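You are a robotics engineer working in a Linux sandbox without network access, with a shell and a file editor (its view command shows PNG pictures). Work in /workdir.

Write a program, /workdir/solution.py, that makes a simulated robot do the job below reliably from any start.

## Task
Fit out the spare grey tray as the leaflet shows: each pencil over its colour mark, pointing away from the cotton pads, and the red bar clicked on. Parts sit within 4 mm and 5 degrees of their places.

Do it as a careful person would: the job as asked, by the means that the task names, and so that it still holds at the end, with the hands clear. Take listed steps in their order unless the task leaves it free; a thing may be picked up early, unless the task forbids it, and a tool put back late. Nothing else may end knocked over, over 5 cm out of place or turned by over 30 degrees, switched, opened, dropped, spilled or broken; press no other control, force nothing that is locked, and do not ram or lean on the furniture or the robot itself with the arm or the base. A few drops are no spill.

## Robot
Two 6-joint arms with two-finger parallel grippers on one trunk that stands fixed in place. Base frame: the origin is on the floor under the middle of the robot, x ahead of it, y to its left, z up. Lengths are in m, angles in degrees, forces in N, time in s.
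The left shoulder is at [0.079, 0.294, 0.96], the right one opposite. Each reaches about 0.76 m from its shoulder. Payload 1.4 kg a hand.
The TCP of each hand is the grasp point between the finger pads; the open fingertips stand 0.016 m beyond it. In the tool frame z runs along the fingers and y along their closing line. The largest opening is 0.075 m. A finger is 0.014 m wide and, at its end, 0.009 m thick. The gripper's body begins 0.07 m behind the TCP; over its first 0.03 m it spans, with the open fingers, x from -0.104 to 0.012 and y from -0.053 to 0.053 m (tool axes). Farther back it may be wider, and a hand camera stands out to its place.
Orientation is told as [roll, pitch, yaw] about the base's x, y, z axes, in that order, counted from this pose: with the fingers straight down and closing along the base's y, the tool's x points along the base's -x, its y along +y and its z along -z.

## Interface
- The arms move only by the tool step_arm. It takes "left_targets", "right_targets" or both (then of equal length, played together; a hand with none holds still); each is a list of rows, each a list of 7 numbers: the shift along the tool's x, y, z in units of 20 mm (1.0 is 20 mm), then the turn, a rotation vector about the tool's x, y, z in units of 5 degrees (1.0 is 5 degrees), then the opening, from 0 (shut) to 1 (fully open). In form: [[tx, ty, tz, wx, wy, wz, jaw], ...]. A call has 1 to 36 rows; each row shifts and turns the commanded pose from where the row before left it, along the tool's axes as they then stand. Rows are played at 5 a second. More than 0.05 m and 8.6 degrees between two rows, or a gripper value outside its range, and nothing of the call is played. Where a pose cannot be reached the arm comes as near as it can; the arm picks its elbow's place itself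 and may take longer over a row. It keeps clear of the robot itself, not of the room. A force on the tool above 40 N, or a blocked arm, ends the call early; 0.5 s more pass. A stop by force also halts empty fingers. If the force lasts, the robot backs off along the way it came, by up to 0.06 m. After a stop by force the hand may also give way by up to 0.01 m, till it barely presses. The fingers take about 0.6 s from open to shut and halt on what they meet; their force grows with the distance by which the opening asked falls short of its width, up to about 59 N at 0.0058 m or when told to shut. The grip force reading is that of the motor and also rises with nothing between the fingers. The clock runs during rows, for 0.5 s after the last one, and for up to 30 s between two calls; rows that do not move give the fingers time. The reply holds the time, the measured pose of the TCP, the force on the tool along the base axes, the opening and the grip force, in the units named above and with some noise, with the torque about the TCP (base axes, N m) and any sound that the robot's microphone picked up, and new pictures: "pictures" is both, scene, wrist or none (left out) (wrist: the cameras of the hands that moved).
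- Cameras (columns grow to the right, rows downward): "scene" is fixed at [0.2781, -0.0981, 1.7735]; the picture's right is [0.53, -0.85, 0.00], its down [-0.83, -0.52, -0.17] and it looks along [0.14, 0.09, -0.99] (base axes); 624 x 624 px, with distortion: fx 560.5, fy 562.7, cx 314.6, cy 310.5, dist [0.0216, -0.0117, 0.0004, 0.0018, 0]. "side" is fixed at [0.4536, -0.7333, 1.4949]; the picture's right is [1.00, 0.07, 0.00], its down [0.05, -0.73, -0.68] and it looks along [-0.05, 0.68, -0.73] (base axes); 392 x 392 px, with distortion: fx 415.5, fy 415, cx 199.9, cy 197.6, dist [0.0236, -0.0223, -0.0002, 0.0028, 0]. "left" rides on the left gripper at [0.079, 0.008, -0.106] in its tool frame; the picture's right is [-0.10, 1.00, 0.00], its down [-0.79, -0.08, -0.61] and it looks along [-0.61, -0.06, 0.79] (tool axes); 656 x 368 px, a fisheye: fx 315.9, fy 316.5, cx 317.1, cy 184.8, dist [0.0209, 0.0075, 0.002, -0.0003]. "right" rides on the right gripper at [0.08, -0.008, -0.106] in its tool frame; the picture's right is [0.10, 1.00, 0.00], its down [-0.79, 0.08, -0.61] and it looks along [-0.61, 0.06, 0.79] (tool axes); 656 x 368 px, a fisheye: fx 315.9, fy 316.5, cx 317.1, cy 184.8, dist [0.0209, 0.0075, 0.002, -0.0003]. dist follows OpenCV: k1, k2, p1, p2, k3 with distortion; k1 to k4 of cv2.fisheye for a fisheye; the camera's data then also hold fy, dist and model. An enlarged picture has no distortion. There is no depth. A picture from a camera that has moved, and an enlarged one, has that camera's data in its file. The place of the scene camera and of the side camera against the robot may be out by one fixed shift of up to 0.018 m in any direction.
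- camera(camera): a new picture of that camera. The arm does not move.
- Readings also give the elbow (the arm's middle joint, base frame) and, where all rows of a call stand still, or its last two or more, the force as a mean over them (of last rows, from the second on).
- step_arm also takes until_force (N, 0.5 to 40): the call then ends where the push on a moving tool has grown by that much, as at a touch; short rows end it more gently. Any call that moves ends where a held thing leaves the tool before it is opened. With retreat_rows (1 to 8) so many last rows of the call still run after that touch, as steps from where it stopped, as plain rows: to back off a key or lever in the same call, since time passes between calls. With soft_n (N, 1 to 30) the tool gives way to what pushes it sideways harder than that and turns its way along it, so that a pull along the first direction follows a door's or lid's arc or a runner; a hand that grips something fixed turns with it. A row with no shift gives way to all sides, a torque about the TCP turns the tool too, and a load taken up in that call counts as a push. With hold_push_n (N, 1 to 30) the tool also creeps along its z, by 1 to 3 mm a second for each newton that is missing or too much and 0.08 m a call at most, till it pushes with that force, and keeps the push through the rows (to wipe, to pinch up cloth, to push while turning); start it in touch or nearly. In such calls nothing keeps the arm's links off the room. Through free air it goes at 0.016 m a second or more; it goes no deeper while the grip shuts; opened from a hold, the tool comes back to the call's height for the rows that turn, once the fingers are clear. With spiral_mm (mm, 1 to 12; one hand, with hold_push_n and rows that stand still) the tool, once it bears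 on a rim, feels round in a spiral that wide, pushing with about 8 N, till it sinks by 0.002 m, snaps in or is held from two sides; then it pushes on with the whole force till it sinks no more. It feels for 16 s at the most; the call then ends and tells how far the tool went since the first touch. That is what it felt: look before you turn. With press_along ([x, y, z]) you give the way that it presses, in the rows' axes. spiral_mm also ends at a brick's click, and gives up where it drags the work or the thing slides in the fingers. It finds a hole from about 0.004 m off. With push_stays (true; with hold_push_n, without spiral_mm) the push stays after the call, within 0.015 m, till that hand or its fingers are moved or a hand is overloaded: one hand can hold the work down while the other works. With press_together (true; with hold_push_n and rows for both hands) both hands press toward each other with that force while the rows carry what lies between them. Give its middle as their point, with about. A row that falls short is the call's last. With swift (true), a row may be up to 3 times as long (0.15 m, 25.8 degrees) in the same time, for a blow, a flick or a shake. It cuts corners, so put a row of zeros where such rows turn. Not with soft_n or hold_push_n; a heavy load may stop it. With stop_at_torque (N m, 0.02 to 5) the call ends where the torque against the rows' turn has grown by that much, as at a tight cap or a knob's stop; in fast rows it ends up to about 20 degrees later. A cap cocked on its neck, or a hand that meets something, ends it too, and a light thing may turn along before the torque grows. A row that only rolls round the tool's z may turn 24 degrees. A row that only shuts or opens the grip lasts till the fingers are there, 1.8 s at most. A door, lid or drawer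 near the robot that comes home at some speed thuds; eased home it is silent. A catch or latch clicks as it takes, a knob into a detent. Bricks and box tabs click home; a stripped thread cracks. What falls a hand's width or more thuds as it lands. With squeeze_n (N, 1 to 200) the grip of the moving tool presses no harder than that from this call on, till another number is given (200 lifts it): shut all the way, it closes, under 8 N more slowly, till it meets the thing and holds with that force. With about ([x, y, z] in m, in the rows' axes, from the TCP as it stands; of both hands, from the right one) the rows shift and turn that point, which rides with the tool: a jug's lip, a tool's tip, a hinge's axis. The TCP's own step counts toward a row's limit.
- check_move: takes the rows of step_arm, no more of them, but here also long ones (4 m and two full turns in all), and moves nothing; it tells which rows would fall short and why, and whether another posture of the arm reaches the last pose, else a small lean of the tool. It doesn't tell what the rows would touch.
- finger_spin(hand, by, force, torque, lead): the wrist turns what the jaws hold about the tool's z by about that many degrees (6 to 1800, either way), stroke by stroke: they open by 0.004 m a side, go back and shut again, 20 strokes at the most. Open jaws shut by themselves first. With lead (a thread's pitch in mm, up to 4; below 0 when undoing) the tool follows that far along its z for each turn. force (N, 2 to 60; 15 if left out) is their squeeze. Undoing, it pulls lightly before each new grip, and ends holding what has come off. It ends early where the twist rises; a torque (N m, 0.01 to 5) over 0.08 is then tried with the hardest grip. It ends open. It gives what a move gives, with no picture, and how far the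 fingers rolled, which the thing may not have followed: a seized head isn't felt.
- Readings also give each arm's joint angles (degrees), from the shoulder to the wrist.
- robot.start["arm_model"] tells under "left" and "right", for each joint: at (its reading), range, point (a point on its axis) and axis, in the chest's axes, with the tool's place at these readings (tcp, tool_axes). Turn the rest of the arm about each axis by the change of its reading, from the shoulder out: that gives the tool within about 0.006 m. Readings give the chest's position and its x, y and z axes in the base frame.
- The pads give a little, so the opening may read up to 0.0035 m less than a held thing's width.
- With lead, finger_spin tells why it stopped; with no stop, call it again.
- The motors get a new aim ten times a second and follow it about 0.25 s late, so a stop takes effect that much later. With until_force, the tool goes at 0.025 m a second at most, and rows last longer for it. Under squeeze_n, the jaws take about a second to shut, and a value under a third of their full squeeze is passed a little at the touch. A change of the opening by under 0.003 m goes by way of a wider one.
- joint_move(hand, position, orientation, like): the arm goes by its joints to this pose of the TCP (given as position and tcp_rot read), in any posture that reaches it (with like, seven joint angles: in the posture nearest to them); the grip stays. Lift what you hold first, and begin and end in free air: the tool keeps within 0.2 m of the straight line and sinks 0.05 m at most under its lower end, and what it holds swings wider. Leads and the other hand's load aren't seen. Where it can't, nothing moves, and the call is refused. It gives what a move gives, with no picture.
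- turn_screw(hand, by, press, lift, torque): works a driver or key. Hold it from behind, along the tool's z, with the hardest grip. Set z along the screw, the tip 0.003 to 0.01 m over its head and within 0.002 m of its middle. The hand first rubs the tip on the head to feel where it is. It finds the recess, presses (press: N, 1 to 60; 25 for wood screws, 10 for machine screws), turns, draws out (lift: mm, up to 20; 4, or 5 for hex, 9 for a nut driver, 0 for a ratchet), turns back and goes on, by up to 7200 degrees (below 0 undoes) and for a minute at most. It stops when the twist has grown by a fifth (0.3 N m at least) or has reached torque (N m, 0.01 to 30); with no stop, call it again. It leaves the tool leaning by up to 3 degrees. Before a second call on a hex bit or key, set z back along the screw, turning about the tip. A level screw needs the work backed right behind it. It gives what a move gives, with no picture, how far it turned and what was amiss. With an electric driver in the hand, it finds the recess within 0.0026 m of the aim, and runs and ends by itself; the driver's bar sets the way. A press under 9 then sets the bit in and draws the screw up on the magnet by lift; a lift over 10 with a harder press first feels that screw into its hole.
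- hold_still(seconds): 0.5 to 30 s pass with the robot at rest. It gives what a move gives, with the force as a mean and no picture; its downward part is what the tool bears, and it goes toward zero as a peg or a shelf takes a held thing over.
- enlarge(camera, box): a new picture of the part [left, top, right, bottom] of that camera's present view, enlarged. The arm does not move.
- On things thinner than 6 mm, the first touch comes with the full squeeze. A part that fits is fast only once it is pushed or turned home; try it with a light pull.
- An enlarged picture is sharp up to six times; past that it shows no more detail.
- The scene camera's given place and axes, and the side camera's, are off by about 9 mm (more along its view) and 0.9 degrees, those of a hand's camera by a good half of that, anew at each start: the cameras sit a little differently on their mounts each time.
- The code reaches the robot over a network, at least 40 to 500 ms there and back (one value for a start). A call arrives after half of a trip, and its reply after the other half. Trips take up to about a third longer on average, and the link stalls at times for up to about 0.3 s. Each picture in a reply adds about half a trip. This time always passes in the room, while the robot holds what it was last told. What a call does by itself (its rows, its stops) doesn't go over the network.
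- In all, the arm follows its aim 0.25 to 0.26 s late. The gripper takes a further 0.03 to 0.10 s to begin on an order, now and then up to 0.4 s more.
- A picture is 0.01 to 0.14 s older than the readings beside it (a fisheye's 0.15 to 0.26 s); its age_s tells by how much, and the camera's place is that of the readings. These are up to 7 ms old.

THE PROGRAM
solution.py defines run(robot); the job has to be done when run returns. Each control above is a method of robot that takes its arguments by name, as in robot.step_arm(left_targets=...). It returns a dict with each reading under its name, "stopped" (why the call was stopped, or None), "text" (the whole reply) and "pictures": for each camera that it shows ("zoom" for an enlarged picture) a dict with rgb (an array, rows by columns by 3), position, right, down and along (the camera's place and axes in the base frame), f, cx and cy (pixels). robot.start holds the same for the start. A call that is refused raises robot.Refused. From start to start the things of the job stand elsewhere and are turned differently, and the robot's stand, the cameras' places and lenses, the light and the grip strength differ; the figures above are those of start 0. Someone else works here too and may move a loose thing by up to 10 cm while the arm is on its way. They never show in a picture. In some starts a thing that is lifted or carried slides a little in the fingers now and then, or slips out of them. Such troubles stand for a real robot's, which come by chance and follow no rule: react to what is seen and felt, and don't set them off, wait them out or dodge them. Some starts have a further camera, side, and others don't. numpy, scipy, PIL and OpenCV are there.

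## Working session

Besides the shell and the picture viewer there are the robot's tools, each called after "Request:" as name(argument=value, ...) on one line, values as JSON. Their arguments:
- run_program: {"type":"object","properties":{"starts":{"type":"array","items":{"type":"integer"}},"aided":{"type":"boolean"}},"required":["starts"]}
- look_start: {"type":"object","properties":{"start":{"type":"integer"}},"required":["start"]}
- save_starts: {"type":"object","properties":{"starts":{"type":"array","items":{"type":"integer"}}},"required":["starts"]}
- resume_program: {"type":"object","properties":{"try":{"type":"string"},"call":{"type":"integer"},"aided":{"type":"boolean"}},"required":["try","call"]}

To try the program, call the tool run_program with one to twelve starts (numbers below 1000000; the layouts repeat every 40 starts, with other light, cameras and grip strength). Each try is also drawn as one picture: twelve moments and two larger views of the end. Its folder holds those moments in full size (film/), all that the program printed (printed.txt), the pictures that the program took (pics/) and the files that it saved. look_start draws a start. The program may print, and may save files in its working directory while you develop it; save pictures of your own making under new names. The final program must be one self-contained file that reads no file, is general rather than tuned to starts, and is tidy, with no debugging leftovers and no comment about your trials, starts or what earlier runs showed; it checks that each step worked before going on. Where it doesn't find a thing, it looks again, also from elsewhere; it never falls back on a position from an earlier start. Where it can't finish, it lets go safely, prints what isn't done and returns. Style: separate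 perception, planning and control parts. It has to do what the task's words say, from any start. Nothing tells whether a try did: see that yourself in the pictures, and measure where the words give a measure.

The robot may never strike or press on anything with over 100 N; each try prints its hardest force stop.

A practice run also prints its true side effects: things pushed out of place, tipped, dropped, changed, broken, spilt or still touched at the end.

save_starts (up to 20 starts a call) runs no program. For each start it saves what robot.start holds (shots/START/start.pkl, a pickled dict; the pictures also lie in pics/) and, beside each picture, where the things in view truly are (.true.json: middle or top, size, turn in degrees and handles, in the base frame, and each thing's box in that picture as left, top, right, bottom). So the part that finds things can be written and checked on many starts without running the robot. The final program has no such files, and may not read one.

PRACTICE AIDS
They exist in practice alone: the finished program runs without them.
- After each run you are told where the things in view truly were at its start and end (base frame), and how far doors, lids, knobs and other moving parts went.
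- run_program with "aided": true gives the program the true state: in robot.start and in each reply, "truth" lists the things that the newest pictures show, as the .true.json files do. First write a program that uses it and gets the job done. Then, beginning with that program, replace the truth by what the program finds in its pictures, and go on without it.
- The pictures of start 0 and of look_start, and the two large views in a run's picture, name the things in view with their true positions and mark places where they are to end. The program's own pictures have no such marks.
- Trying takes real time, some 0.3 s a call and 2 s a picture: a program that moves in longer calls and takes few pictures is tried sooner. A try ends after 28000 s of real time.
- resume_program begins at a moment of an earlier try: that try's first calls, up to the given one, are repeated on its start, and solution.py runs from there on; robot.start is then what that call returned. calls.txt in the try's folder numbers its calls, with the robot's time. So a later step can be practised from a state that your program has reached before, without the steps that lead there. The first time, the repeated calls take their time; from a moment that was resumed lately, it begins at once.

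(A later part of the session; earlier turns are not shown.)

```bash
cd /workdir && wc -l src/*.py && cat src/00_head.py src/10_geometry.py src/20_model.py src/21_parts.py
```

```text
    22 src/00_head.py
   176 src/10_geometry.py
   163 src/20_model.py
   133 src/21_parts.py
    70 src/30_view.py
   164 src/31_fit.py
    76 src/32_locate.py
   294 src/33_find.py
   148 src/34_lookout.py
   242 src/40_kinematics.py
   475 src/45_plan.py
   245 src/50_arm.py
   445 src/60_job.py
  2653 total
"""Fits out the spare grey tray: divider, pencil rests, pencils, cotton pads, erasers and the red bar.

Perception fits solid models to the edges in the cameras' pictures; this finds the parts and
corrects each arm's model of its own errors. Planning chooses grasps, ways to let go and routes.
Control carries them out, checks each step by sight, feel or sound, and begins it anew if it fails.
Lengths are in millimetres and angles in degrees.
"""

import contextlib
import copy
import functools
import itertools
import math
from collections import namedtuple

import cv2
import numpy as np
from scipy import ndimage
from scipy.optimize import linprog
from scipy.sparse.csgraph import dijkstra
from scipy.spatial import ConvexHull, KDTree
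from scipy.spatial.transform import Rotation
# ======================================================================
# Geometry: rigid poses (4 x 4, millimetres) and convex solids
# ======================================================================

X_AXIS, Y_AXIS, Z_AXIS = np.eye(3)


def unit(v):
    v = np.asarray(v, float)
    return v / (np.linalg.norm(v, axis=-1, keepdims=True) + 1e-12)


def pose(rotation=None, position=(0, 0, 0)):
    result = np.eye(4)
    if rotation is not None:
        result[:3, :3] = rotation
    result[:3, 3] = position
    return result


def shift(x=0.0, y=0.0, z=0.0):
    return pose(None, (x, y, z))


def rotation_of(vector):
    return cv2.Rodrigues(np.array(vector, float))[0]


def vector_of(rotation):
    return Rotation.from_matrix(rotation[:3, :3]).as_rotvec()


def turn(axis, degrees):
    return pose(rotation_of(np.asarray(axis) * math.radians(degrees)))


def pivot(point, axis, degrees):
    return shift(*point) @ turn(axis, degrees) @ shift(*-np.asarray(point))


def inverse(t):
    return pose(t[:3, :3].T, -t[:3, :3].T @ t[:3, 3])


def carry(t, points):
    return np.asarray(points, float) @ t[:3, :3].T + t[:3, 3]


def nudge(step):
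    """The pose of a small motion: a shift (mm), then a rotation vector (degrees)."""
    return pose(rotation_of(np.radians(step[3:])), step[:3])


def step_of(t):
    return np.r_[t[:3, 3], np.degrees(vector_of(t))]


def adjoint(t):
    """Turns small motions in the frame that `t` places into small motions in the outer frame."""
    rotation = t[:3, :3]
    lever = np.cross(t[:3, 3], rotation.T).T * math.radians(1)
    return np.block([[rotation, lever], [np.zeros((3, 3)), rotation]])


def gap(a, b):
    """Distance (mm) and angle (degrees) between two poses."""
    step = step_of(inverse(a) @ b)
    return np.linalg.norm(step[:3]), np.linalg.norm(step[3:])


def blend(a, b, share):
    rotation = a[:3, :3] @ rotation_of(vector_of(a[:3, :3].T @ b[:3, :3]) * share)
    return pose(rotation, a[:3, 3] + (b[:3, 3] - a[:3, 3]) * share)


def between(a, b, distance, angle):
    """Poses from after `a` up to `b`, in even steps no longer than a distance and an angle."""
    count = int(max(np.divide(gap(a, b), (distance, angle)))) + 1
    return [blend(a, b, (k + 1) / count) for k in range(count)]


def heading(direction):
    return math.degrees(math.atan2(direction[1], direction[0]))


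def wrap(degrees, period=360.0):
    return (degrees + period / 2) % period - period / 2


def levelled(t):
    """A pose like `t` whose x is level and whose roll about it is a whole quarter turn."""
    line = shift(*t[:3, 3]) @ turn(Z_AXIS, heading(t[:3, 0]))
    return min((line @ turn(X_AXIS, roll) for roll in (0, 90, -90, 180)), key=lambda p: gap(p, t)[1])


class Solid:
    """A convex body of one material. With `sharp` off, its edges are not used in fits."""

    def __init__(self, corners, material, sharp=True):
        corners = np.asarray(corners, float)
        hull = ConvexHull(corners)
        _, first, face = np.unique(np.round(hull.equations, 4) + 0.0, axis=0,
                                   return_index=True, return_inverse=True)
        face = face.ravel()
        edges = {}
        for i, (simplex, beside) in enumerate(zip(hull.simplices, hull.neighbors)):
            for k in range(3):
                if sharp and face[i] != face[beside[k]]:
                    edges[tuple(sorted(np.delete(simplex, k)))] = face[i], face[beside[k]]
        self.material = material
        self.corners = corners[hull.vertices]
        self.planes = hull.equations[first]
        self.middles = np.array([corners[hull.simplices[face == k]].mean((0, 1)) for k in range(len(first))])
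        self.edges = corners[np.array(list(edges), int).reshape(-1, 2)]
        self.sides = np.array(list(edges.values()), int).reshape(-1, 2)

    def at(self, t):
        other = copy.copy(self)
        other.corners, other.middles, other.edges = (carry(t, p) for p in (self.corners, self.middles, self.edges))
        other.planes = self.planes @ inverse(t)
        return other


def box(x, y, z, material, sharp=True):
    return Solid(list(itertools.product(x, y, z)), material, sharp)


def prism(outline, axis, span, material, sharp=True):
    """An outline, given in the two other coordinates, drawn out along an axis."""
    return Solid([np.insert(np.array(p, float), axis, s) for p in outline for s in span],
                 material, sharp)


def placed(solids, t):
    return [s.at(t) for s in solids]


def wire(solids, spacing):
    """Points along the edges of solids."""
    points = [np.linspace(a, b, int(np.linalg.norm(b - a) / spacing) + 2) for s in solids for a, b in s.edges]
    return np.unique(np.vstack(points).round(3), axis=0)


def cast(solids, origin, directions):
    """For each ray: the index of the first solid hit (-1: none), its range and its normal."""
    count = len(directions)
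    index, ranges, normals = np.full(count, -1), np.full(count, np.inf), np.zeros((count, 3))
    origin = np.asarray(origin, float)
    for i, solid in enumerate(solids):
        middle = (solid.corners.min(0) + solid.corners.max(0)) / 2
        radius2 = ((solid.corners - middle) ** 2).sum(1).max()
        offset = middle - origin
        near = np.flatnonzero(offset @ offset - (directions @ offset) ** 2 <= radius2)
        if not len(near):
            continue
        rate = solid.planes[:, :3] @ directions[near].T
        rate[np.abs(rate) < 1e-9] = 1e-9
        reach = -(solid.planes[:, :3] @ origin + solid.planes[:, 3])[:, None] / rate
        entries = np.where(rate < 0, reach, -np.inf)
        entry, leave = entries.max(0), np.where(rate > 0, reach, np.inf).min(0)
        hit = (entry < leave) & (entry > 0) & (entry < ranges[near])
        rays = near[hit]
        index[rays], ranges[rays] = i, entry[hit]
        normals[rays] = solid.planes[entries[:, hit].argmax(0), :3]
    return index, ranges, normals


def clearance(solids, points):
    """How far each point lies outside the nearest solid (a lower bound; negative inside)."""
    result = np.full(len(points), np.inf)
    low, high = points.min(0) - 40, points.max(0) + 40
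    for solid in solids:
        if (solid.corners.min(0) < high).all() and (solid.corners.max(0) > low).all():
            result = np.minimum(result, (solid.planes[:, :3] @ points.T
                                         + solid.planes[:, 3:]).max(0))
    return result
# ======================================================================
# Models: the board, the tray, the parts and the hand
#
# The board's frame has its origin on the board under the tray's middle, x across the tray
# (from the red mark to the pink one), y along it (from the marks to the pads) and z up.
# A part's frame has its origin in the part's middle, x along it and z up as it is to sit.
# ======================================================================

UNKNOWN = "unknown"
COLOURS = ("red", "orange", "yellow", "green", "turquoise", "blue", "purple", "pink")
TONES = {name: np.log(np.array(rgb) + 8.0) for name, rgb in {
    "wood": (165, 140, 95), "table": (163, 157, 136), "backdrop": (150, 140, 115),
    "floor": (101, 91, 74), "wall": (100, 93, 79), "rim": (127, 122, 109), "rail": (130, 100, 65),
    "red": (188, 54, 49), "orange": (230, 114, 38), "yellow": (235, 197, 40),
    "green": (78, 161, 59), "turquoise": (49, 163, 145), "blue": (54, 79, 157),
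    "purple": (124, 66, 128), "pink": (240, 145, 160), "cedar": (228, 165, 110),
    "divider": (212, 202, 172), "rest": (54, 51, 44), "bar": (172, 60, 47),
    "pads": (220, 210, 181), "pink eraser": (220, 129, 112), "green eraser": (120, 165, 111),
    "band": (205, 155, 80), "finger": (65, 61, 52)}.items()}
SIDE_SHADE, SHEEN = 0.5, math.log(240)
GROUNDS = ("wood", "table", "floor")
CREASED = ("rail", "wall", "divider", "pads", "pink eraser", "green eraser")

BOARD_HEIGHT, CHEST_FRONT = 748.0, 160.0
BOARD_X, BOARD_Y, TABLE_Z = (-85, 255), (-305, 375), -8.0
WORK_X, WORK_Y = (-135, 340), (-410, 480)
DRAG_X, DRAG_Y = (-95, 305), (-385, 530)
FLOOR_Z, RIB_Z, RIM_Z = 4.1, 10.0, 30.0
TRAY_HALF = (67.0, 151.0)
PITCH = 15.5
DIVIDER_Y, REST_Y, BAR_Y, PENCIL_Y = 38.5, (-5.0, -105.0), -55.0, -58.0
RACK_X, RACK_Y, RACK_Z = -48.0 + 38.0 * np.arange(8), 275.0, 18.8
DIVIDER_STAND = (175.0, 120.0)
PENCIL_RADIUS, PAINT = 3.55, (-87.5, 69.0)
FINGERTIP, FULL_OPENING = 16.0, 75.0
CHEST = [box((-200, CHEST_FRONT), (-430, 430), (845, 919), UNKNOWN, False)]  # in the base frame


def rod(axis, span, centre, radii, material, sides=12, sharp=True):
    angles = np.arange(sides) * 2 * np.pi / sides
    return Solid([np.insert(np.array(centre) + r * np.array([math.cos(a), math.sin(a)]), axis, s)
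                  for a in angles for s, r in zip(span, radii)], material, sharp)


def notched(span, notches, depth, heights, width, material):
    """A rail along x with V notches in its top."""
    low, high = heights
    solids = [box(span, width, (low, high - depth), material)]
    for a, b in zip([None] + list(notches), list(notches) + [None]):
        left = [(span[0], high - depth), (span[0], high)] if a is None else [(a, high - depth), (a + depth, high)]
        right = [(span[1], high - depth), (span[1], high)] if b is None else [(b, high - depth), (b - depth, high)]
        solids.append(prism(left + right, 1, width, material))
    return solids


def mark_x(colour):
    return (COLOURS.index(colour) - 3.5) * PITCH


def board_solids():
    solids = [box(BOARD_X, BOARD_Y, (TABLE_Z, 0), "wood"),
              box((-120, 345), (-400, 600), (-40, TABLE_Z), "table", False)]
    for s in (-1, 1):
        for t in (-1, 1):
            solids.append(box((s * 71, s * 77), (t * 135, t * 161), (0, 7), "rail"))
            solids.append(box((s * 51, s * 77), (t * 155, t * 161), (0, 7), "rail"))
        for y, half, top in ((-10, 3.4, 5.5), (55, 3.4, 5.5), (DIVIDER_STAND[1], 1.9, 8.2)):
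            solids.append(box((145, 205), (y + s * half, y + s * (half + 4)), (0, top), "rail"))
    for y in (RACK_Y - 45, RACK_Y + 45):
        solids += notched((-65, 235), RACK_X, 7, (0, 20.8), (y - 4, y + 4), "rail")
    return solids


def tray_solids():
    wx, wy = TRAY_HALF
    solids = [box((-wx, wx), (-wy, wy), (0, FLOOR_Z), "floor", False)]
    for colour in COLOURS:
        x = (mark_x(colour) - 4, mark_x(colour) + 4)
        solids.append(box(x, (-146, -122), (FLOOR_Z, FLOOR_Z + 0.1), colour))
        solids.append(box(x, (-wy, -wy + 0.3), (5, 27), colour))
    for s in (-1, 1):
        solids.append(box((s * wx, s * (wx + 2.1)), (-149, 149), (0, 28.5), "wall"))
        solids.append(box((-65, 65), (s * wy, s * (wy + 2)), (0, 28.5), "wall"))
        solids.append(rod(1, (-149, 149), (s * 68.65, 28.9), (1.3, 1.3), "rim"))
        solids.append(rod(0, (-65, 65), (s * 152.6, 28.9), (1.3, 1.3), "rim"))
        for t in (-1, 1):
            solids.append(box((s * 65, s * 70.3), (t * 149, t * 154.3), (0, 30.3), UNKNOWN, False))
            solids.append(box((s * 69, s * 73), (BAR_Y + t * 7.7, BAR_Y + t * 10.7), (16, 30), UNKNOWN, False))
        for y, half, top in ((DIVIDER_Y, 5, 28), (REST_Y[0], 6.4, 20), (REST_Y[1], 6.4, 20)):
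            solids.append(box((s * 62, s * wx), (y - half, y + half), (0, top), UNKNOWN, False))
    ribs = [((x - 1.5, x + 1.5), (52, 142)) for x in (-2.5, 1.9, 53.1)]
    ribs += [((-60, -10), (y - 1.5, y + 1.5)) for y in (61, 91.7, 105.3, 135.7)]
    return solids + [box(x, y, (0, RIB_Z), "wall", False) for x, y in ribs]


def surroundings():
    """What the hand must keep clear of besides: the table top and the leaning leaflet."""
    return [box((-400, 700), (-700, 900), (-60, TABLE_Z), "table", False),
            prism([(345, TABLE_Z), (520, 327), (600, 327), (600, TABLE_Z)], 1, (-450, 420), UNKNOWN, False)]


def block(size, material):
    return [box(*((-s / 2, s / 2) for s in size), material)]


def pads_solids():
    return block((95.2, 43.2, 24.4), "pads") + block((2.5, 44, 25), "band")


def pencil_solids(colour):
    r = PENCIL_RADIUS
    return [rod(0, PAINT, (0, 0), (r, r), colour, 16),
            rod(0, (PAINT[1], 81), (0, 0), (r, 1.6), "cedar", 8),
            rod(0, (81, 87.3), (0, 0), (1.6, 0.3), colour, 8)]


def rest_solids():
    return notched((-66.3, 66.3), [mark_x(c) for c in COLOURS], 6.9, (-8.8, 8.8), (-3, 3), "rest")


def bar_solids():
    solids = [box((-73.5, 73.5), (-7, 7), (-3.1, -0.6), "bar"),
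              box((-24, 24), (-4, 4), (-0.6, 11.4), "bar"),
              box((-58.7, 58.7), (-5, 5), (-9.3, -3.1), "bar")]
    return solids + [prism([(s * 73.5, -3.1), (s * 70.6, -3.1), (s * 70.6, -9.5), (s * 72.5, -11.4),
                            (s * 73.5, -11.4)], 1, (-7, 7), "bar") for s in (-1, 1)]


def finger_solids(opening, material="finger"):
    """The two fingers in the tool's frame."""
    sections = [(FINGERTIP, 6.5, -6.5, 0.1, 2.95, 2.95), (-11.1, 6.4, -28.5, 0.78, 7.9, 4.0),
                (-50.0, 7.0, -65.7, 4.2, 24.0, 10.0)]
    return [Solid([(x, side * (opening / 2 + y), z) for z, front, back, inner, outer, rear in pair
                   for x, y in ((front, inner), (back, inner), (front, outer), (back, rear))], material)
            for side in (-1, 1) for pair in (sections[:2], sections[1:])]


def hand_solids(opening):
    """The room that a hand takes up, in the tool's frame: its fingers, in steps from the tips, and all the rest."""
    fingers = [box((back, 7), (side * opening / 2, side * (opening / 2 + thickness)), z, UNKNOWN)
               for z, back, thickness in (((2.5, FINGERTIP), -7, 9), ((-14, 2.5), -30.5, 9.5),
                                          ((-35, -14), -51, 18), ((-70, -35), -88, 25)) for side in (-1, 1)]
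    body = [box((-104, 12), (-53, 53), (-100, -70), UNKNOWN), box((-85, 0), (-40, 40), (-250, -100), UNKNOWN),
            box((0, 70), (-14, 14), (-130, -104), UNKNOWN), box((64, 96), (-24, 24), (-126, -92), UNKNOWN)]
    return fingers, body


@functools.lru_cache(maxsize=None)
def hand_points(opening):
    """Points on the fingers and on the rest of a hand, for an opening in whole millimetres."""
    fingers, body = hand_solids(opening)
    steps = [points[points[:, 2] == points[:, 2].max()] for points in (wire([s], 2.5) for s in fingers[2:])]
    return np.vstack([wire(fingers[:2], 3.0), *steps]), wire(body, 14)


def hand_mask(opening):
    """What of the hand may hide things from its camera, with a margin."""
    solids = [box((-104, 16), (-opening / 2 - 30, opening / 2 + 30), (-75, -49), UNKNOWN, False),
              box((-104, 16), (-56, 56), (-130, -62), UNKNOWN, False)]
    for finger in finger_solids(opening):
        grown = finger.corners[:, None] + 0.8 * np.array(list(itertools.product((-1, 1), repeat=3)))
        solids.append(Solid(grown.reshape(-1, 3), UNKNOWN, False))
    return solids
class Part:
    """A thing to fit: its shape, its place in the tray, and where it is believed to be.

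    `rolls` are the turns about its long axis in which it can lie, `twins` the turns that leave it
    looking the same, `repeats` the shifts along it that nearly do, and `bite` how far below its top
    the fingertips take it. It is `seated` while notches or slots hold it true. It has no `pose` while
    it is held or lost. `tried` lists the grasps that it has been taken with. It is `fitted` once it
    has been seen in its place, or else `left` as near to it as it can be brought.
    """

    TOLERANCE = np.array([3.3, 4.5])

    def __init__(self, name, kind, material, solids, goal, rolls, twins, bite):
        self.name, self.kind, self.material, self.solids = name, kind, material, solids
        self.goal, self.rolls, self.twins, self.bite = goal, rolls, twins, bite
        self.points = wire(solids, 4.0)
        self.half = np.abs(self.points).max(0)
        self.repeats = PITCH * np.array([-1, 1, -2, 2] if material == "rest" else [])
        self.pose, self.tried = None, []
        self.seated = self.fitted = self.left = False

    def lies(self):
        """The ways in which it can lie along a given line."""
        ends = (0, 180) if self.kind == "pencil" else (0,)
        return [turn(Z_AXIS, end) @ turn(X_AXIS, roll) for end in ends for roll in self.rolls]

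    def upright(self, t):
        """The same pose, named so that the part's z points as far up as it can."""
        if self.kind == "pencil":
            return t @ turn(X_AXIS, math.degrees(math.atan2(-t[2, 1], t[2, 2])))
        return max((t @ twin for twin in self.twins), key=lambda p: round(p[2, 2], 3))

    def sits(self, t, leniency=1.0):
        """Tells whether a pose is near enough to the part's place, below which it cannot truly be."""
        if t is None:
            return False
        t = shift(z=max(self.goal[2, 3] - t[2, 3], 0)) @ self.upright(t)
        return any(np.all(gap(self.goal, t @ twin) < leniency * self.TOLERANCE) for twin in self.twins)

    def homed(self, t):
        """The guess, if it is worth one, that a wall seen at about a pose has dropped into its slots."""
        offset = inverse(self.goal) @ t
        near = np.hypot(*offset[:2, 3]) < 25 and abs(offset[0, 0]) > 0.95
        return [(self.goal, lying_spread(self.goal, 1.5, 0.6, 1.0, 1.0))] if near and self.kind == "wall" else []

    def seen_at(self, t):
        """Takes note of the pose that the part shows in at its place, or that it does not (None)."""
        self.fitted = self.sits(t)
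        self.seated = self.fitted and self.kind != "block"
        self.pose = self.pose if t is None else self.upright(t)
        if self.seated:
            self.pose = self.goal @ shift(carry(inverse(self.goal), t[:3, 3])[0] * (self.kind == "pencil"))


def parts_in_order():
    """The parts in the order of the leaflet's steps."""
    reversible = [np.eye(4), turn(Z_AXIS, 180)]
    even = reversible + [turn(X_AXIS, 180), turn(Y_AXIS, 180)]
    any_roll = (0, 90, -90, 180)
    parts = [Part("divider", "wall", "divider", block((132.6, 3, 26), "divider"),
                  shift(0, DIVIDER_Y, FLOOR_Z + 13), (0, 90), even, 13.0)]
    parts += [Part(name + " pencil rest", "wall", "rest", rest_solids(), shift(0, y, FLOOR_Z + 8.8),
                   any_roll, reversible, 14.5) for name, y in zip(("first", "second"), REST_Y)]
    parts += [Part(colour + " pencil", "pencil", colour, pencil_solids(colour),
                   shift(mark_x(colour), PENCIL_Y, 19.7) @ turn(Z_AXIS, -90), (0,), [np.eye(4)], 7.3)
              for colour in reversed(COLOURS)]
    parts.append(Part("cotton pads", "block", "pads", pads_solids(),
                      shift(27.5, 97, FLOOR_Z + 12.2) @ turn(Z_AXIS, 90), (0, 90), even, 14.0))
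    parts += [Part(name, "block", name, block((55.6, 23.6, 14.8), name), shift(-35, y, FLOOR_Z + 7.2),
                   (0, 90), even, 6.5) for name, y in (("green eraser", 76.5), ("pink eraser", 120.5))]
    parts.append(Part("red bar", "bar", "bar", bar_solids(), shift(0, BAR_Y, 33.1), any_roll, reversible, 8.0))
    return parts


class World:
    """The board with all that is known to lie on it or beside it."""

    def __init__(self):
        self.board, self.tray, self.parts = board_solids(), tray_solids(), parts_in_order()

    def shapes(self, wanted):
        """The solids of the wanted ones among the parts that lie at a known place."""
        return [s for p in self.parts if p.pose is not None and wanted(p) for s in placed(p.solids, p.pose)]

    def solids(self, without=None):
        return self.board + self.tray + self.shapes(lambda part: part is not without)

    def obstacles(self, without=None):
        """What a hand has to keep clear of. The fingertips may just touch the ground."""
        return [s.at(shift(z=-2.5)) if s.material in GROUNDS else s for s in self.solids(without) + surroundings()]

    def resting(self, part, level):
        """The pose in which a part, let down from a level pose, comes to lie on what is under it."""
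        along, across = level[:3, 0], np.cross(Z_AXIS, level[:3, 0])
        width = np.abs(across @ level[:3, :3]) @ part.half
        u, v = (a.ravel() for a in np.meshgrid(np.linspace(-1, 1, 61) * (part.half[0] - 0.7),
                                               np.array([-1, 0, 1]) * max(width - 1.2, 0.3)))
        offsets = u[:, None] * along + v[:, None] * across
        over = turn(along, 180)
        belly = height_at(placed(part.solids, over @ pose(level[:3, :3])), carry(over, offsets))
        solids, points = self.solids(part), level[:3, 3] + offsets
        leeway = (-0.7, 0.7) if part.kind == "pencil" else (-2, -1, 0, 1, 2)
        ground = np.min([height_at(solids, points + side * across) for side in leeway], 0)
        needed = (np.maximum(ground, TABLE_Z) + belly).clip(-100)
        answer = linprog([1, 1, 1, 0.3 * width, 0.3 * width], -np.column_stack([np.ones_like(u), u, -u, v, -v]),
                         -needed, bounds=[(None, None)] + [(0, 0.5)] * 4).x
        pitch, roll = np.arctan([answer[1] - answer[2], answer[3] - answer[4]])
        rotation = rotation_of(along * roll * (width > 10) - across * pitch)
        return pose(rotation @ level[:3, :3], [*level[:2, 3], answer[0]])

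    def lying(self, part, level):
        """Where a part lies near a level pose, and how unsure that is (in the part's frame)."""
        guess = self.resting(part, level)
        covariance = lying_spread(guess, 4, 0.9, 1.3, 3)
        for x, y in ((5, 0), (-5, 0), (0, 4), (0, -4)):
            other = self.resting(part, shift(*(x * level[:3, 0] + y * np.cross(Z_AXIS, level[:3, 0]))) @ level)
            other[:2, 3] = guess[:2, 3]
            step = step_of(inverse(guess) @ other)
            covariance += np.outer(step, step) / 4
        return guess, covariance


def lying_spread(t, level, height, tilt, yaw):
    """The covariance, in its own frame, of a part that lies at pose `t`."""
    axes = np.kron(np.eye(2), t[:3, :3].T)
    return axes @ np.diag(np.array([level, level, height, tilt, tilt, yaw]) ** 2) @ axes.T


def height_at(solids, points):
    """The height of the topmost solid over each point; minus infinity where there is none."""
    eye = np.r_[points[:, :2].mean(0), 1e6]
    rays = unit(points * [1, 1, 0] - eye)
    return eye[2] + cast(solids, eye, rays)[1] * rays[:, 2]
```

```bash
cd /workdir && cat src/33_find.py src/34_lookout.py
```

```text
def chroma(tones):
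    """The hue and saturation of log colours as a point in a plane; grey lies at its origin."""
    r, g, b = np.moveaxis(np.exp(tones - TONES["table"]), -1, 0)
    return np.stack([(r - g) * 2.1, (r + g - 2 * b) * 1.2], -1) / (r + g + b)[..., None]


def likeness(tones, expected, shading=0.0):
    """How well log colours match (0 to 1) a colour that may be up to `shading` darker, or shine if it is dark."""
    wanted = chroma(expected)
    error, vivid = chroma(tones) - wanted, np.linalg.norm(wanted, axis=-1)
    radial = (error * unit(wanted)).sum(-1)
    aside = (error ** 2).sum(-1) - radial ** 2
    level = np.log(np.exp(expected).sum(-1))
    light = np.log(np.exp(tones).sum(-1)) - level
    light = light - np.clip(light, -shading, np.maximum(SHEEN - level, 0))
    return np.exp(-0.5 * (aside / (0.05 + 0.08 * vivid) ** 2 + (radial / (0.06 + 0.25 * vivid)) ** 2
                          + (light / (0.14 + 0.3 * vivid)) ** 2))


def render(solids, eye, rays):
    """What rays meet: its expected log colour, its range, and whether its colour is known."""
    index, ranges, normals = cast(solids, eye, rays)
    names = np.array([s.material for s in solids] + [UNKNOWN])[index]
    known = names != UNKNOWN
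    expected = np.zeros((len(names), 3))
    if known.any():
        expected[known] = tone_of(names[known], normals[known])
    return expected, ranges, known


def first_edge(colours):
    """The place, as a fractional index, of the first marked change in a row of colours."""
    change = np.linalg.norm(np.gradient(colours, axis=0), axis=1)
    peak = np.flatnonzero((change >= ndimage.maximum_filter1d(change, 5)) & (change > 0.5 * change.max()))[0]
    near = np.arange(max(peak - 3, 0), min(peak + 4, len(change)))
    return np.average(near, weights=np.maximum(change[near] - 0.6 * change[peak], 1e-9))


def paint_end(view, part, t, scenery, tint, side):
    """Where a pencil's paint ends, near the blunt end (`side` -1) or the point (1) of a pose.

    Gives how far along the pencil that is from where it is expected, the variance of this, and
    how much more what follows looks like bare wood than like the scenery; None if it does not show.
    Glints on the paint, and the coloured core in the blunt end's face, are passed over.
    """
    step, eye = 0.25, view.pose[:3, 3]
    outward = np.arange(-30, 32, step)
    local_eye = carry(inverse(t), eye)
    facing = unit(local_eye * [0, 1, 1])
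    line = (PAINT[side > 0] + side * outward)[:, None] * X_AXIS + PENCIL_RADIUS * facing
    points = carry(t, line + np.array([0, -1.0, 1.0])[:, None, None] * np.cross(X_AXIS, facing))
    pixels = view.project(points)
    tones = view.sample(pixels).mean(0) - tint
    behind, ranges, known = render(scenery, eye, unit(points[0] - eye))
    shown = view.shows(pixels[0]) & (ranges > np.linalg.norm(points[0] - eye, axis=1) - 1)
    hues, nominal = chroma(tones), chroma(TONES[part.material])
    painted = shown & (outward < 0) & (np.linalg.norm(hues - nominal, axis=1) < 0.5 * np.linalg.norm(nominal))
    if painted.sum() < 16:
        return None
    slant = (local_eye - line[len(line) // 2]) @ X_AXIS / ((local_eye - line[0]) @ facing)
    foreign = np.linalg.norm(hues - np.median(hues[painted], 0), axis=1) / np.linalg.norm(nominal)
    core, glint = 5 * max(-slant, 0) * (side < 0), 6
    foreign = ndimage.grey_closing(np.where(shown, np.minimum(foreign, 0.7), 0.7), int(core / step) + 1)
    foreign = ndimage.uniform_filter1d(ndimage.grey_opening(foreign, int(glint / step) + 1) * shown, 13)
    rise = np.roll(foreign, -8) - np.roll(ndimage.maximum_filter1d(foreign, 101, origin=50), 8)
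    rise[~ndimage.binary_erosion(shown, iterations=14)] = 0
    if rise.max() < 0.2:
        return None
    k = (rise >= ndimage.maximum_filter1d(rise, 13).clip(max(0.2, rise.max() / 2))).argmax()
    edge = outward[k - 14] + step * first_edge(ndimage.gaussian_filter1d(np.exp(tones), 1.0, axis=0)[k - 14:k + 8])
    bare = np.flatnonzero(shown & (np.abs(outward - outward[k] - 4.5) < 3))
    wood = likeness(tones[bare], TONES["cedar"], 0.4) - np.where(known, likeness(tones, behind, 0.25), 0.4)[bare]
    pixel = step / np.linalg.norm(pixels[0, k + 1] - pixels[0, k])
    return side * edge, 0.1 + pixel ** 2 / 2 + slant ** 2, wood.mean()


def along_paint(view, part, t, scenery, tint, held):
    """The motion along a pencil, and end for end unless it is held, that fits a pose to its paint; None if unseen."""
    ends = {side: paint_end(view, part, t, scenery, tint, side) for side in (-1, 1)}
    rows = [(side, *end) for side, end in ends.items() if end]
    if not rows:
        return None
    sides, slides, variances, wood = np.transpose(rows)
    slide = np.average(slides, weights=1 / variances) if np.ptp(slides) < 8 else slides[variances.argmin()]
    return shift(slide + sum(PAINT)) @ turn(Z_AXIS, 180) if sides @ wood < -0.45 and not held else shift(slide)


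class Evidence:
    """Weighs the colours that a view shows around a spot for and against a body lying there."""

    def __init__(self, view, scenery, solids, body_pose):
        self.eye = view.pose[:3, 3]
        corners = np.vstack([s.corners for s in solids])
        half = np.abs(corners).max(0)
        half[1:] = half[1:].max()
        grid = np.array(list(itertools.product(np.linspace(-1, 1, 9), (-1, 1), (-1, 1))))
        outline = view.project(carry(body_pose, grid * (half + [25, 12, 12])))
        region = np.zeros(view.size[::-1], np.uint8)
        cv2.fillConvexPoly(region, cv2.convexHull(np.int32(outline.clip(-3000, 3000))), 1)
        stride = int(math.sqrt(region.sum() / 5000)) + 1
        pixels = np.argwhere(region[::stride, ::stride])[:, ::-1] * float(stride)
        pixels = pixels[view.shows(pixels)]
        self.rays = view.rays(pixels)
        self.tones = view.tone[np.int32(pixels[:, 1]), np.int32(pixels[:, 0])]
        expected, self.ranges, known = render(scenery, self.eye, self.rays)
        ground = known & ~np.isfinite(cast(placed(solids, body_pose), self.eye, self.rays)[1])
        self.tint = np.median((self.tones - expected)[ground], 0) if ground.sum() > 20 else np.zeros(3)
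        self.tones = self.tones - self.tint
        self.without = np.where(known, likeness(self.tones, expected, 0.25), 0.4)

    def gain(self, solids, body_pose):
        """How much better the colours are explained with the body: in all, and per pixel of it."""
        expected, ranges, known = render(placed(solids, body_pose), self.eye, self.rays)
        shown = known & (ranges < self.ranges + 1)
        gains = (likeness(self.tones, expected + 0.1, 0.3) - self.without)[shown]
        return gains.sum(), gains.sum() / (len(gains) + 5)


class Sighting:
    """A part's pose fitted in a view, with how well the picture bears it out.

    With `ranging` off, the picture is not trusted for the part's distance from the camera.
    A sighting is `clear`, `likely`, `ruled_out`, or none of these where the picture shows too little.
    """

    def __init__(self, view, part, guess, covariance, scenery, evidence, ranging):
        values, vectors = np.linalg.eigh(covariance)
        spread = vectors * np.sqrt(values.clip(1e-6))
        eye = carry(inverse(guess), view.pose[:3, 3])
        away = np.zeros(6)
        if not ranging:
            seen = Outline(view, part.solids, guess, scenery).points
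            away[:3] = 4 * unit(unit(seen - eye).sum(0))
        reach = min(22.0, 3 + 6 * view.focal[0] / np.linalg.norm(eye))
        fit = Fit([view], part.solids, guess, np.column_stack([spread, away]), scenery, reach)
        self.pose, self.share, self.covariance = guess @ nudge(spread @ fit.state[:6]), fit.share, covariance
        self.doubt = spread @ np.linalg.inv(fit.information)[:6, :6] @ spread.T
        self.gain, self.mean_gain = evidence.gain(part.solids, fit.pose)
        usual = (1 + 0.15 * guess[2, 2]) * (0.6 if guess[2, 2] < -0.5 else 1)
        self.merit = max(self.gain, 0.1) * self.share ** 2 * usual
        self.clear = fit.count > 25 and self.share > 0.75
        self.likely = (fit.count > (2 if self.mean_gain > 0.4 else 12)
                       and self.share > (0.45 if self.mean_gain > 0.12 else 0.62 if self.mean_gain > -0.15 else 0.8))
        self.ruled_out = not self.likely and (self.mean_gain < -0.15 or fit.missed > 6 and self.share < 0.4)


def sight(view, part, guesses, scenery, loyal=True, held=False):
    """The best sighting of a part out of some guesses, each a pose and its covariance.

    When `loyal`, a likely sighting from the first guess gives way only to a clearly better one.
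    """
    evidence = Evidence(view, scenery, part.solids, guesses[0][0])
    first, *others = (Sighting(view, part, *guess, scenery, evidence, not held) for guess in guesses)
    if loyal and first.likely:
        others = [s for s in others if any(s.gain > gain * max(first.gain, 10) and s.merit > merit * first.merit
                                           for gain, merit in ((1.1, 1.15), (1.0, 1.4)))]
    best = max([first] + others, key=lambda s: s.merit)
    if part.kind == "pencil":
        motion = along_paint(view, part, best.pose, scenery, evidence.tint, held)
        best.clear = False
        if motion is not None:
            pinned = np.diag([0.05, 1, 1, 1, 1, 1]) @ adjoint(pose(motion[:3, :3]))
            covariance = pinned @ best.covariance @ pinned.T
            best = Sighting(view, part, best.pose @ motion, covariance, scenery, evidence, not held)
    return best


class Survey:
    """The work area as some views from one place show it, searched for parts by their colours."""

    CELL, HEIGHT = 1.5, 6.0

    def __init__(self, views, world, blinds=()):
        self.views, self.world, self.blinds = views, world, list(blinds)
        self.xs, self.ys = np.arange(*WORK_X, self.CELL), np.arange(*WORK_Y, self.CELL)
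        self.tones = np.zeros((len(self.ys), len(self.xs), 3), np.float32)
        self.shown = np.zeros(self.tones.shape[:2], bool)
        for view in sorted(views, key=lambda v: v.focal[0]):
            tones, shown = overhead(view, np.eye(4), self.xs, self.ys, self.HEIGHT, silhouette(view, self.blinds))
            self.tones[shown] = tones[shown]
            self.shown |= shown
        solids = world.solids()
        index = self._paint(solids)
        names = np.array([s.material for s in solids] + [UNKNOWN])[index]
        error = self.tones - np.array([TONES.get(s.material, TONES["wall"]) for s in solids])[index]
        ground = self.shown & np.isin(names, GROUNDS)
        if ground.any():
            cast_off = np.median(error[ground], 0)
            light = (error - cast_off).mean(2)
            ground &= np.abs(error - cast_off - light[..., None]).max(2) < 0.08
            field = np.zeros_like(light)
            for limit in (0.5, 0.2):
                weight = np.float32(ground & (np.abs(light - field) < limit))
                field = cv2.blur(weight * light, (75, 75)) / (cv2.blur(weight, (75, 75)) + 0.02)
            self.tones -= np.float32(cast_off + field[..., None])

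    def _paint(self, solids):
        """Which solid covers each cell, as seen from the camera (-1: none)."""
        eye = self.views[0].pose[:3, 3]
        index = np.full(self.shown.shape, -1, np.int32)
        for i in np.argsort([s.corners[:, 2].max() for s in solids]):
            offsets = solids[i].corners - eye
            flat = eye[:2] + offsets[:, :2] * (self.HEIGHT - eye[2]) / np.minimum(offsets[:, 2:], -5)
            cells = np.int32((flat - [self.xs[0], self.ys[0]]) / self.CELL * 4).clip(-30000, 30000)
            cv2.fillConvexPoly(index, cv2.convexHull(cells), int(i), shift=2)
        return index

    def lines(self, part, count):
        """Level poses along which the part's colour shows, likeliest first."""
        solids = self.world.solids(part)
        index = self._paint(solids)
        expected = np.array([TONES.get(s.material, TONES["wall"]) for s in solids] + [np.zeros(3)])[index]
        plain = np.array([s.material in GROUNDS for s in solids] + [False])[index]
        behind = np.where(plain, likeness(self.tones, expected, 0.1), likeness(self.tones, expected, 0.6))
        pale = part.material in ("pads", "divider")
        own = likeness(self.tones, TONES[part.material] + 0.05, 0.1 if pale else 0.55)
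        alike = np.array([s.material == part.material for s in solids] + [False])[index]
        colour = np.float32(self.shown * ~ndimage.binary_dilation(alike) * own ** 2 / (own + behind + 0.02))
        length, narrow, wide = 2 * part.half[0], 2 * part.half[1:].min(), 2 * part.half[1:].max()
        inner = (length * 0.95, wide * 0.9 if pale or part.kind == "block" else narrow)
        sizes = [tuple(int(v / self.CELL / 2) * 2 + 1 for v in size)
                 for size in (inner, (length + 12, wide + 14), (length + 24, wide + 26))]
        hollow = np.prod(sizes[1]) / np.prod(sizes[2])
        side = int(np.hypot(*colour.shape))
        peaks = []
        for yaw in np.arange(0, 180, 2.0 if length > 100 else 5.0):
            warp = cv2.getRotationMatrix2D((colour.shape[1] / 2, colour.shape[0] / 2), yaw, 1)
            warp[:, 2] += (side - np.array(colour.shape[::-1])) / 2
            turned = cv2.warpAffine(colour, warp, (side, side))
            body, near, far = (cv2.blur(turned, size) for size in sizes)
            score = body - (far - hollow * near) / (1 - hollow)
            for _ in range(2):
                _, best, _, spot = cv2.minMaxLoc(score)
                cv2.circle(score, spot, int(20 / self.CELL), -1, -1)
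                cell = cv2.invertAffineTransform(warp) @ [*spot, 1]
                peaks.append((best, cell * self.CELL + [self.xs[0], self.ys[0]], yaw))
        chosen = []
        for score, spot, yaw in sorted(peaks, key=lambda p: -p[0]):
            offsets = [np.abs((spot - c[:2, 3]) @ c[:2, :2]) for c in chosen]
            if score > 0.15 and all(x > length / 2 or y > wide / 2 + 8 for x, y in offsets):
                chosen.append(shift(*spot, self.HEIGHT) @ turn(Z_AXIS, yaw))
        return chosen[:count]

    def best_view(self, t):
        def merit(view):
            pixel = view.project(t[:3, 3])
            return min(np.r_[pixel, view.size - pixel].min(), 110) * math.sqrt(view.focal[0])
        return max(self.views, key=merit)

    def examine(self, part, guesses):
        """The best fit of a part out of some level poses that it may lie in."""
        lying = [self.world.lying(part, level) for level in guesses] + part.homed(guesses[0])
        return sight(self.best_view(guesses[0]), part, lying, self.world.solids(part) + self.blinds, loyal=False)

    def along(self, part, line):
        """Level poses in which a part would show its colour along a line."""
        eye = self.views[0].pose[:3, 3]
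        guesses = []
        for lie in part.lies():
            level = line @ lie
            height = self.world.resting(part, level)[2, 3]
            level[:3, 3] = eye + (line[:3, 3] - eye) * (height - eye[2]) / (self.HEIGHT - eye[2])
            guesses.append(level @ shift(9.0 if part.kind == "pencil" else 0.0))
        return guesses

    def in_store(self, part):
        """The part's pose if it lies in the rack or stands in its holder."""
        if part.kind == "pencil":
            rows = np.abs(self.ys - RACK_Y) < 70
            own = likeness(self.tones[rows], TONES[part.material] + 0.05, 0.55) * self.shown[rows]
            eye = self.views[0].pose[:3, 3]
            seen_at = eye[0] + (RACK_X - eye[0]) * (self.HEIGHT - eye[2]) / (RACK_Z - eye[2])
            x = RACK_X[np.interp(seen_at, self.xs, ndimage.uniform_filter1d(own.mean(0), 3)).argmax()]
            sighting = self.examine(part, [shift(x, RACK_Y) @ turn(Z_AXIS, a) for a in (-90, 90)])
            return sighting if sighting.share > 0.7 and sighting.mean_gain > 0.25 else None
        if part.material == "divider":
            sighting = self.examine(part, [shift(*DIVIDER_STAND)])
            return sighting if sighting.likely else None
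        return None

    def find(self, part):
        """The part's likeliest pose; None if nothing looks enough like it."""
        sightings = []
        for line in self.lines(part, 3):
            sighting = self.examine(part, self.along(part, line))
            if sighting.share > 0.45 and sighting.mean_gain > (0.0 if sighting.share > 0.85 else 0.17):
                sightings.append(sighting)
                if sighting.share > 0.75 and sighting.mean_gain > 0.25:
                    break
        best = max(sightings, key=lambda s: s.share * (s.mean_gain + 0.1), default=None)
        if best and len(part.repeats):
            other = self.examine(part, [levelled(best.pose) @ shift(slide) for slide in part.repeats])
            best = other if other.likely and other.merit > 1.1 * best.merit else best
        return best
class Lookout:
    """Takes pictures, and keeps the world and the hands' models true to what they show."""

    TILES = ((40, -280), (40, 0), (40, 280), (250, -260), (250, 0), (250, 260))
    SEARCH_CENTRE = shift(330, 0, BOARD_HEIGHT)

    def __init__(self, robot, world):
        self.robot, self.world = robot, world
        self.cameras = [name for name in ("scene", "side") if name in robot.start["pictures"]]
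        self.board = None

    def survey(self, camera):
        """The work area as a fixed camera shows it; None if the board cannot be made out."""
        whole = View(self.robot.camera(camera=camera)["pictures"][camera])
        known = self.board is not None
        whole.pose = inverse(self.board if known else self.SEARCH_CENTRE) @ whole.given
        solids, spread = self.world.board + self.world.tray, np.diag([20, 20, 20, 1.2, 1.2, 1.2]) ** 2
        blinds = placed(CHEST, whole.pose @ inverse(whole.given))
        yaws, reach = (range(-6, 7, 3), 100) if known else (range(-30, 31, 3), 400)
        guesses = match_board(whole, solids, yaws, reach, blinds)
        fix = max((CameraFix([whole], solids, guess, spread, reach=10) for guess in guesses), key=lambda f: f.count)
        if fix.share < 0.35:
            return None
        whole.pose = fix.pose
        tiles = [self._zoom(camera, whole, spot) for spot in self.TILES]
        whole.pose = CameraFix(tiles, solids, fix.pose, spread / 9, reach=8).pose
        board = whole.given @ inverse(whole.pose)
        self.board = self.board if known else board
        return Survey(tiles + [whole], self.world, placed(CHEST, inverse(board)))

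    def _zoom(self, camera, whole, spot):
        half = whole.size[0] * 0.185
        middle = np.clip(whole.project(np.array([*spot, 0.0])), half, whole.size - half)
        corners = [int(v) for v in np.r_[middle - half, middle + half]]
        return View(self.robot.enlarge(camera=camera, box=corners)["pictures"]["zoom"])

    def locate(self, survey, parts):
        """Looks for parts in a survey. Each takes the pose found; those not found lose theirs."""
        for part in parts:
            part.pose = None
        for part in reversed(parts):
            sighting = survey.in_store(part)
            part.seated = sighting is not None
            sighting = sighting or survey.find(part)
            part.pose = sighting and part.upright(sighting.pose)

    def look(self, arm, others, without):
        """A picture from a hand's camera, which also corrects that hand's model.

        `others` are further solids that may hide things; `without` is a part not to rely on.
        """
        view, model, world = arm.picture(), arm.model, self.world
        marks = world.board + world.tray + world.shapes(lambda part: part.seated and part is not without)
        loose = world.shapes(lambda part: not part.seated or part is without)
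        guess, doubt, chest = view.pose, model.doubt(), placed(CHEST, model.base)
        riders = (placed(hand_mask(arm.opening) + arm.load, inverse(model.mount))
                  + placed(loose + others + chest, inverse(guess)))
        reach = 5 + 3 * math.sqrt(4 * np.trace(doubt[:3, :3]) + 30 * np.trace(doubt[3:, 3:]))
        fix = CameraFix([view], marks, guess, doubt, riders, min(reach, 30))
        if fix.share < 0.72 and (reach > 30 or fix.missed > 60):
            view.pose = guess
            guesses = match_board(view, marks, range(-12, 13, 3), 110, placed(riders, guess))[:2]
            guesses += [shift(x, y) @ guess for x, y in ((0, 30), (0, -30), (20, 0), (-20, 0))]
            fixes = [CameraFix([view], marks, other, model.doubt(loose=True), riders, 25) for other in guesses]
            better = [f for f in fixes if f.share > max(fix.share + 0.12, 0.68) and f.count > 120]
            if better:
                fix = max(better, key=lambda f: f.share)
                model.loosen()
        view.fixed = fix.share > (0.68 if reach > 30 else 0.56) and fix.count > 25
        view.at_odds = not view.fixed and fix.missed > 100
        if view.fixed:
            model.correct(fix.pose, fix.information)
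        view.pose, view.hand = model.camera(), placed(hand_mask(arm.opening), model.tool()) + chest
        return view

    def track(self, view, part):
        """Finds a part anew in a hand's view, near where it was or else anywhere. Tells whether it is found."""
        world, sighting = self.world, None
        if part.pose is not None:
            guesses = [(part.pose, lying_spread(part.pose, 3, *((0.4, 0.4) if part.seated else (0.9, 1.3)), 2))]
            if not part.seated:
                slides = (0, -7, 7, *part.repeats)
                guesses += [world.lying(part, levelled(part.pose) @ shift(slide)) for slide in slides]
                guesses += part.homed(part.pose)
            sighting = sight(view, part, guesses, world.solids(part) + view.hand)
        if sighting is None or not sighting.likely:
            sighting = Survey([view], world, view.hand).find(part)
            part.seated = part.seated and sighting is None
        if sighting is not None:
            part.pose = part.upright(sighting.pose)
        return sighting is not None

    def pin_down(self, views, part):
        """Takes note of how views from two sides show a part that may lie anyhow at about its pose."""
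        world, line = self.world, shift(*part.pose[:3, 3]) @ turn(Z_AXIS, heading(part.pose[:3, 0]))
        rolls = part.rolls + ((45, -45) if part.kind in ("wall", "bar") else ())
        guesses = [part.pose] + [guess for guess, _ in part.homed(part.pose)]
        guesses += [world.resting(part, line @ turn(X_AXIS, roll)) for roll in rolls]
        scenes = [(view, world.solids(part) + view.hand) for view in views]
        scenes = [(view, scenery, Evidence(view, scenery, part.solids, part.pose)) for view, scenery in scenes]
        best = 0.0
        for guess in guesses:
            covariance, sightings = np.diag([4, 4, 5, 12 * (part.kind != "pencil"), 5, 4]) ** 2, []
            for view, scenery, evidence in scenes * 2:
                sightings.append(Sighting(view, part, guess, covariance, scenery, evidence, True))
                guess, covariance = sightings[-1].pose, sightings[-1].doubt + covariance / 16
            first, second = sightings[-2:]
            if first.likely and second.likely and first.merit * second.merit > best:
                best, part.pose = first.merit * second.merit, part.upright(guess)

    def in_hand(self, view, arm):
        """The tool's pose on the part that a hand holds, as its view shows it; None if the part is not there."""
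        pads = shift(z=FINGERTIP - 4)
        spread = np.diag([1.5, 0.4, 1.2, 1.0, 1.2, 0.8]) ** 2
        slides = (0,) if arm.part.kind == "pencil" else (0, -5, 5, *arm.part.repeats[:2])
        holds = [shift(slide) @ arm.grasp.hold @ pads for slide in slides]
        guesses = [(arm.pose @ pads @ inverse(hold), adjoint(hold) @ spread @ adjoint(hold).T) for hold in holds]
        sighting = sight(view, arm.part, guesses, self.world.solids() + view.hand, held=True)
        if sighting.likely:
            return inverse(sighting.pose) @ arm.pose
        return None if sighting.ruled_out else arm.grasp.hold

    def offered(self, view, giver, where):
        """The pose of a part that the other hand holds near `where`; None if it is not there."""
        fingers = placed(hand_mask(giver.opening), where @ giver.grasp.hold)
        spread = np.diag([3.0, 3.0, 3.0, 1.5, 1.5, 1.5]) ** 2
        guesses = [(where @ shift(0, y), spread) for y in (0, 6, -6)]
        guesses += [(where @ shift(slide), spread) for slide in giver.part.repeats[:2]]
        sighting = sight(view, giver.part, guesses, self.world.solids() + view.hand + fingers, held=True)
        if sighting.likely:
            return sighting.pose
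        return None if sighting.ruled_out else where

    def in_place(self, view, part, earlier=None):
        """The sighting of a part that should sit in its place, but may have caught on something.

        How a block is tilted shows only with an `earlier` sighting from another side.
        """
        spread = (2.0, 6.0) if part.kind == "block" else (0.6, 1.0)
        guesses = [(part.goal, lying_spread(part.goal, 2, *spread, 2))]
        if part.kind == "block" and earlier and earlier.likely:
            guesses = [(earlier.pose, earlier.doubt + lying_spread(earlier.pose, 0.5, 0.5, 1.0, 0.5))]
        offsets = ((-10, 0), (9, 0)) if part.kind == "pencil" else ((-6, 0), (6, 0), (0, -4), (0, 4))
        guesses += [self.world.lying(part, part.goal @ shift(x, y)) for x, y in offsets]
        sighting = sight(view, part, guesses, self.world.solids(part) + view.hand)
        ray = (sighting.pose - view.pose)[:3, 3]
        sighting.pose = shift(*ray * max(part.goal[2, 3] - sighting.pose[2, 3], 0) / ray[2]) @ sighting.pose
        return sighting
```

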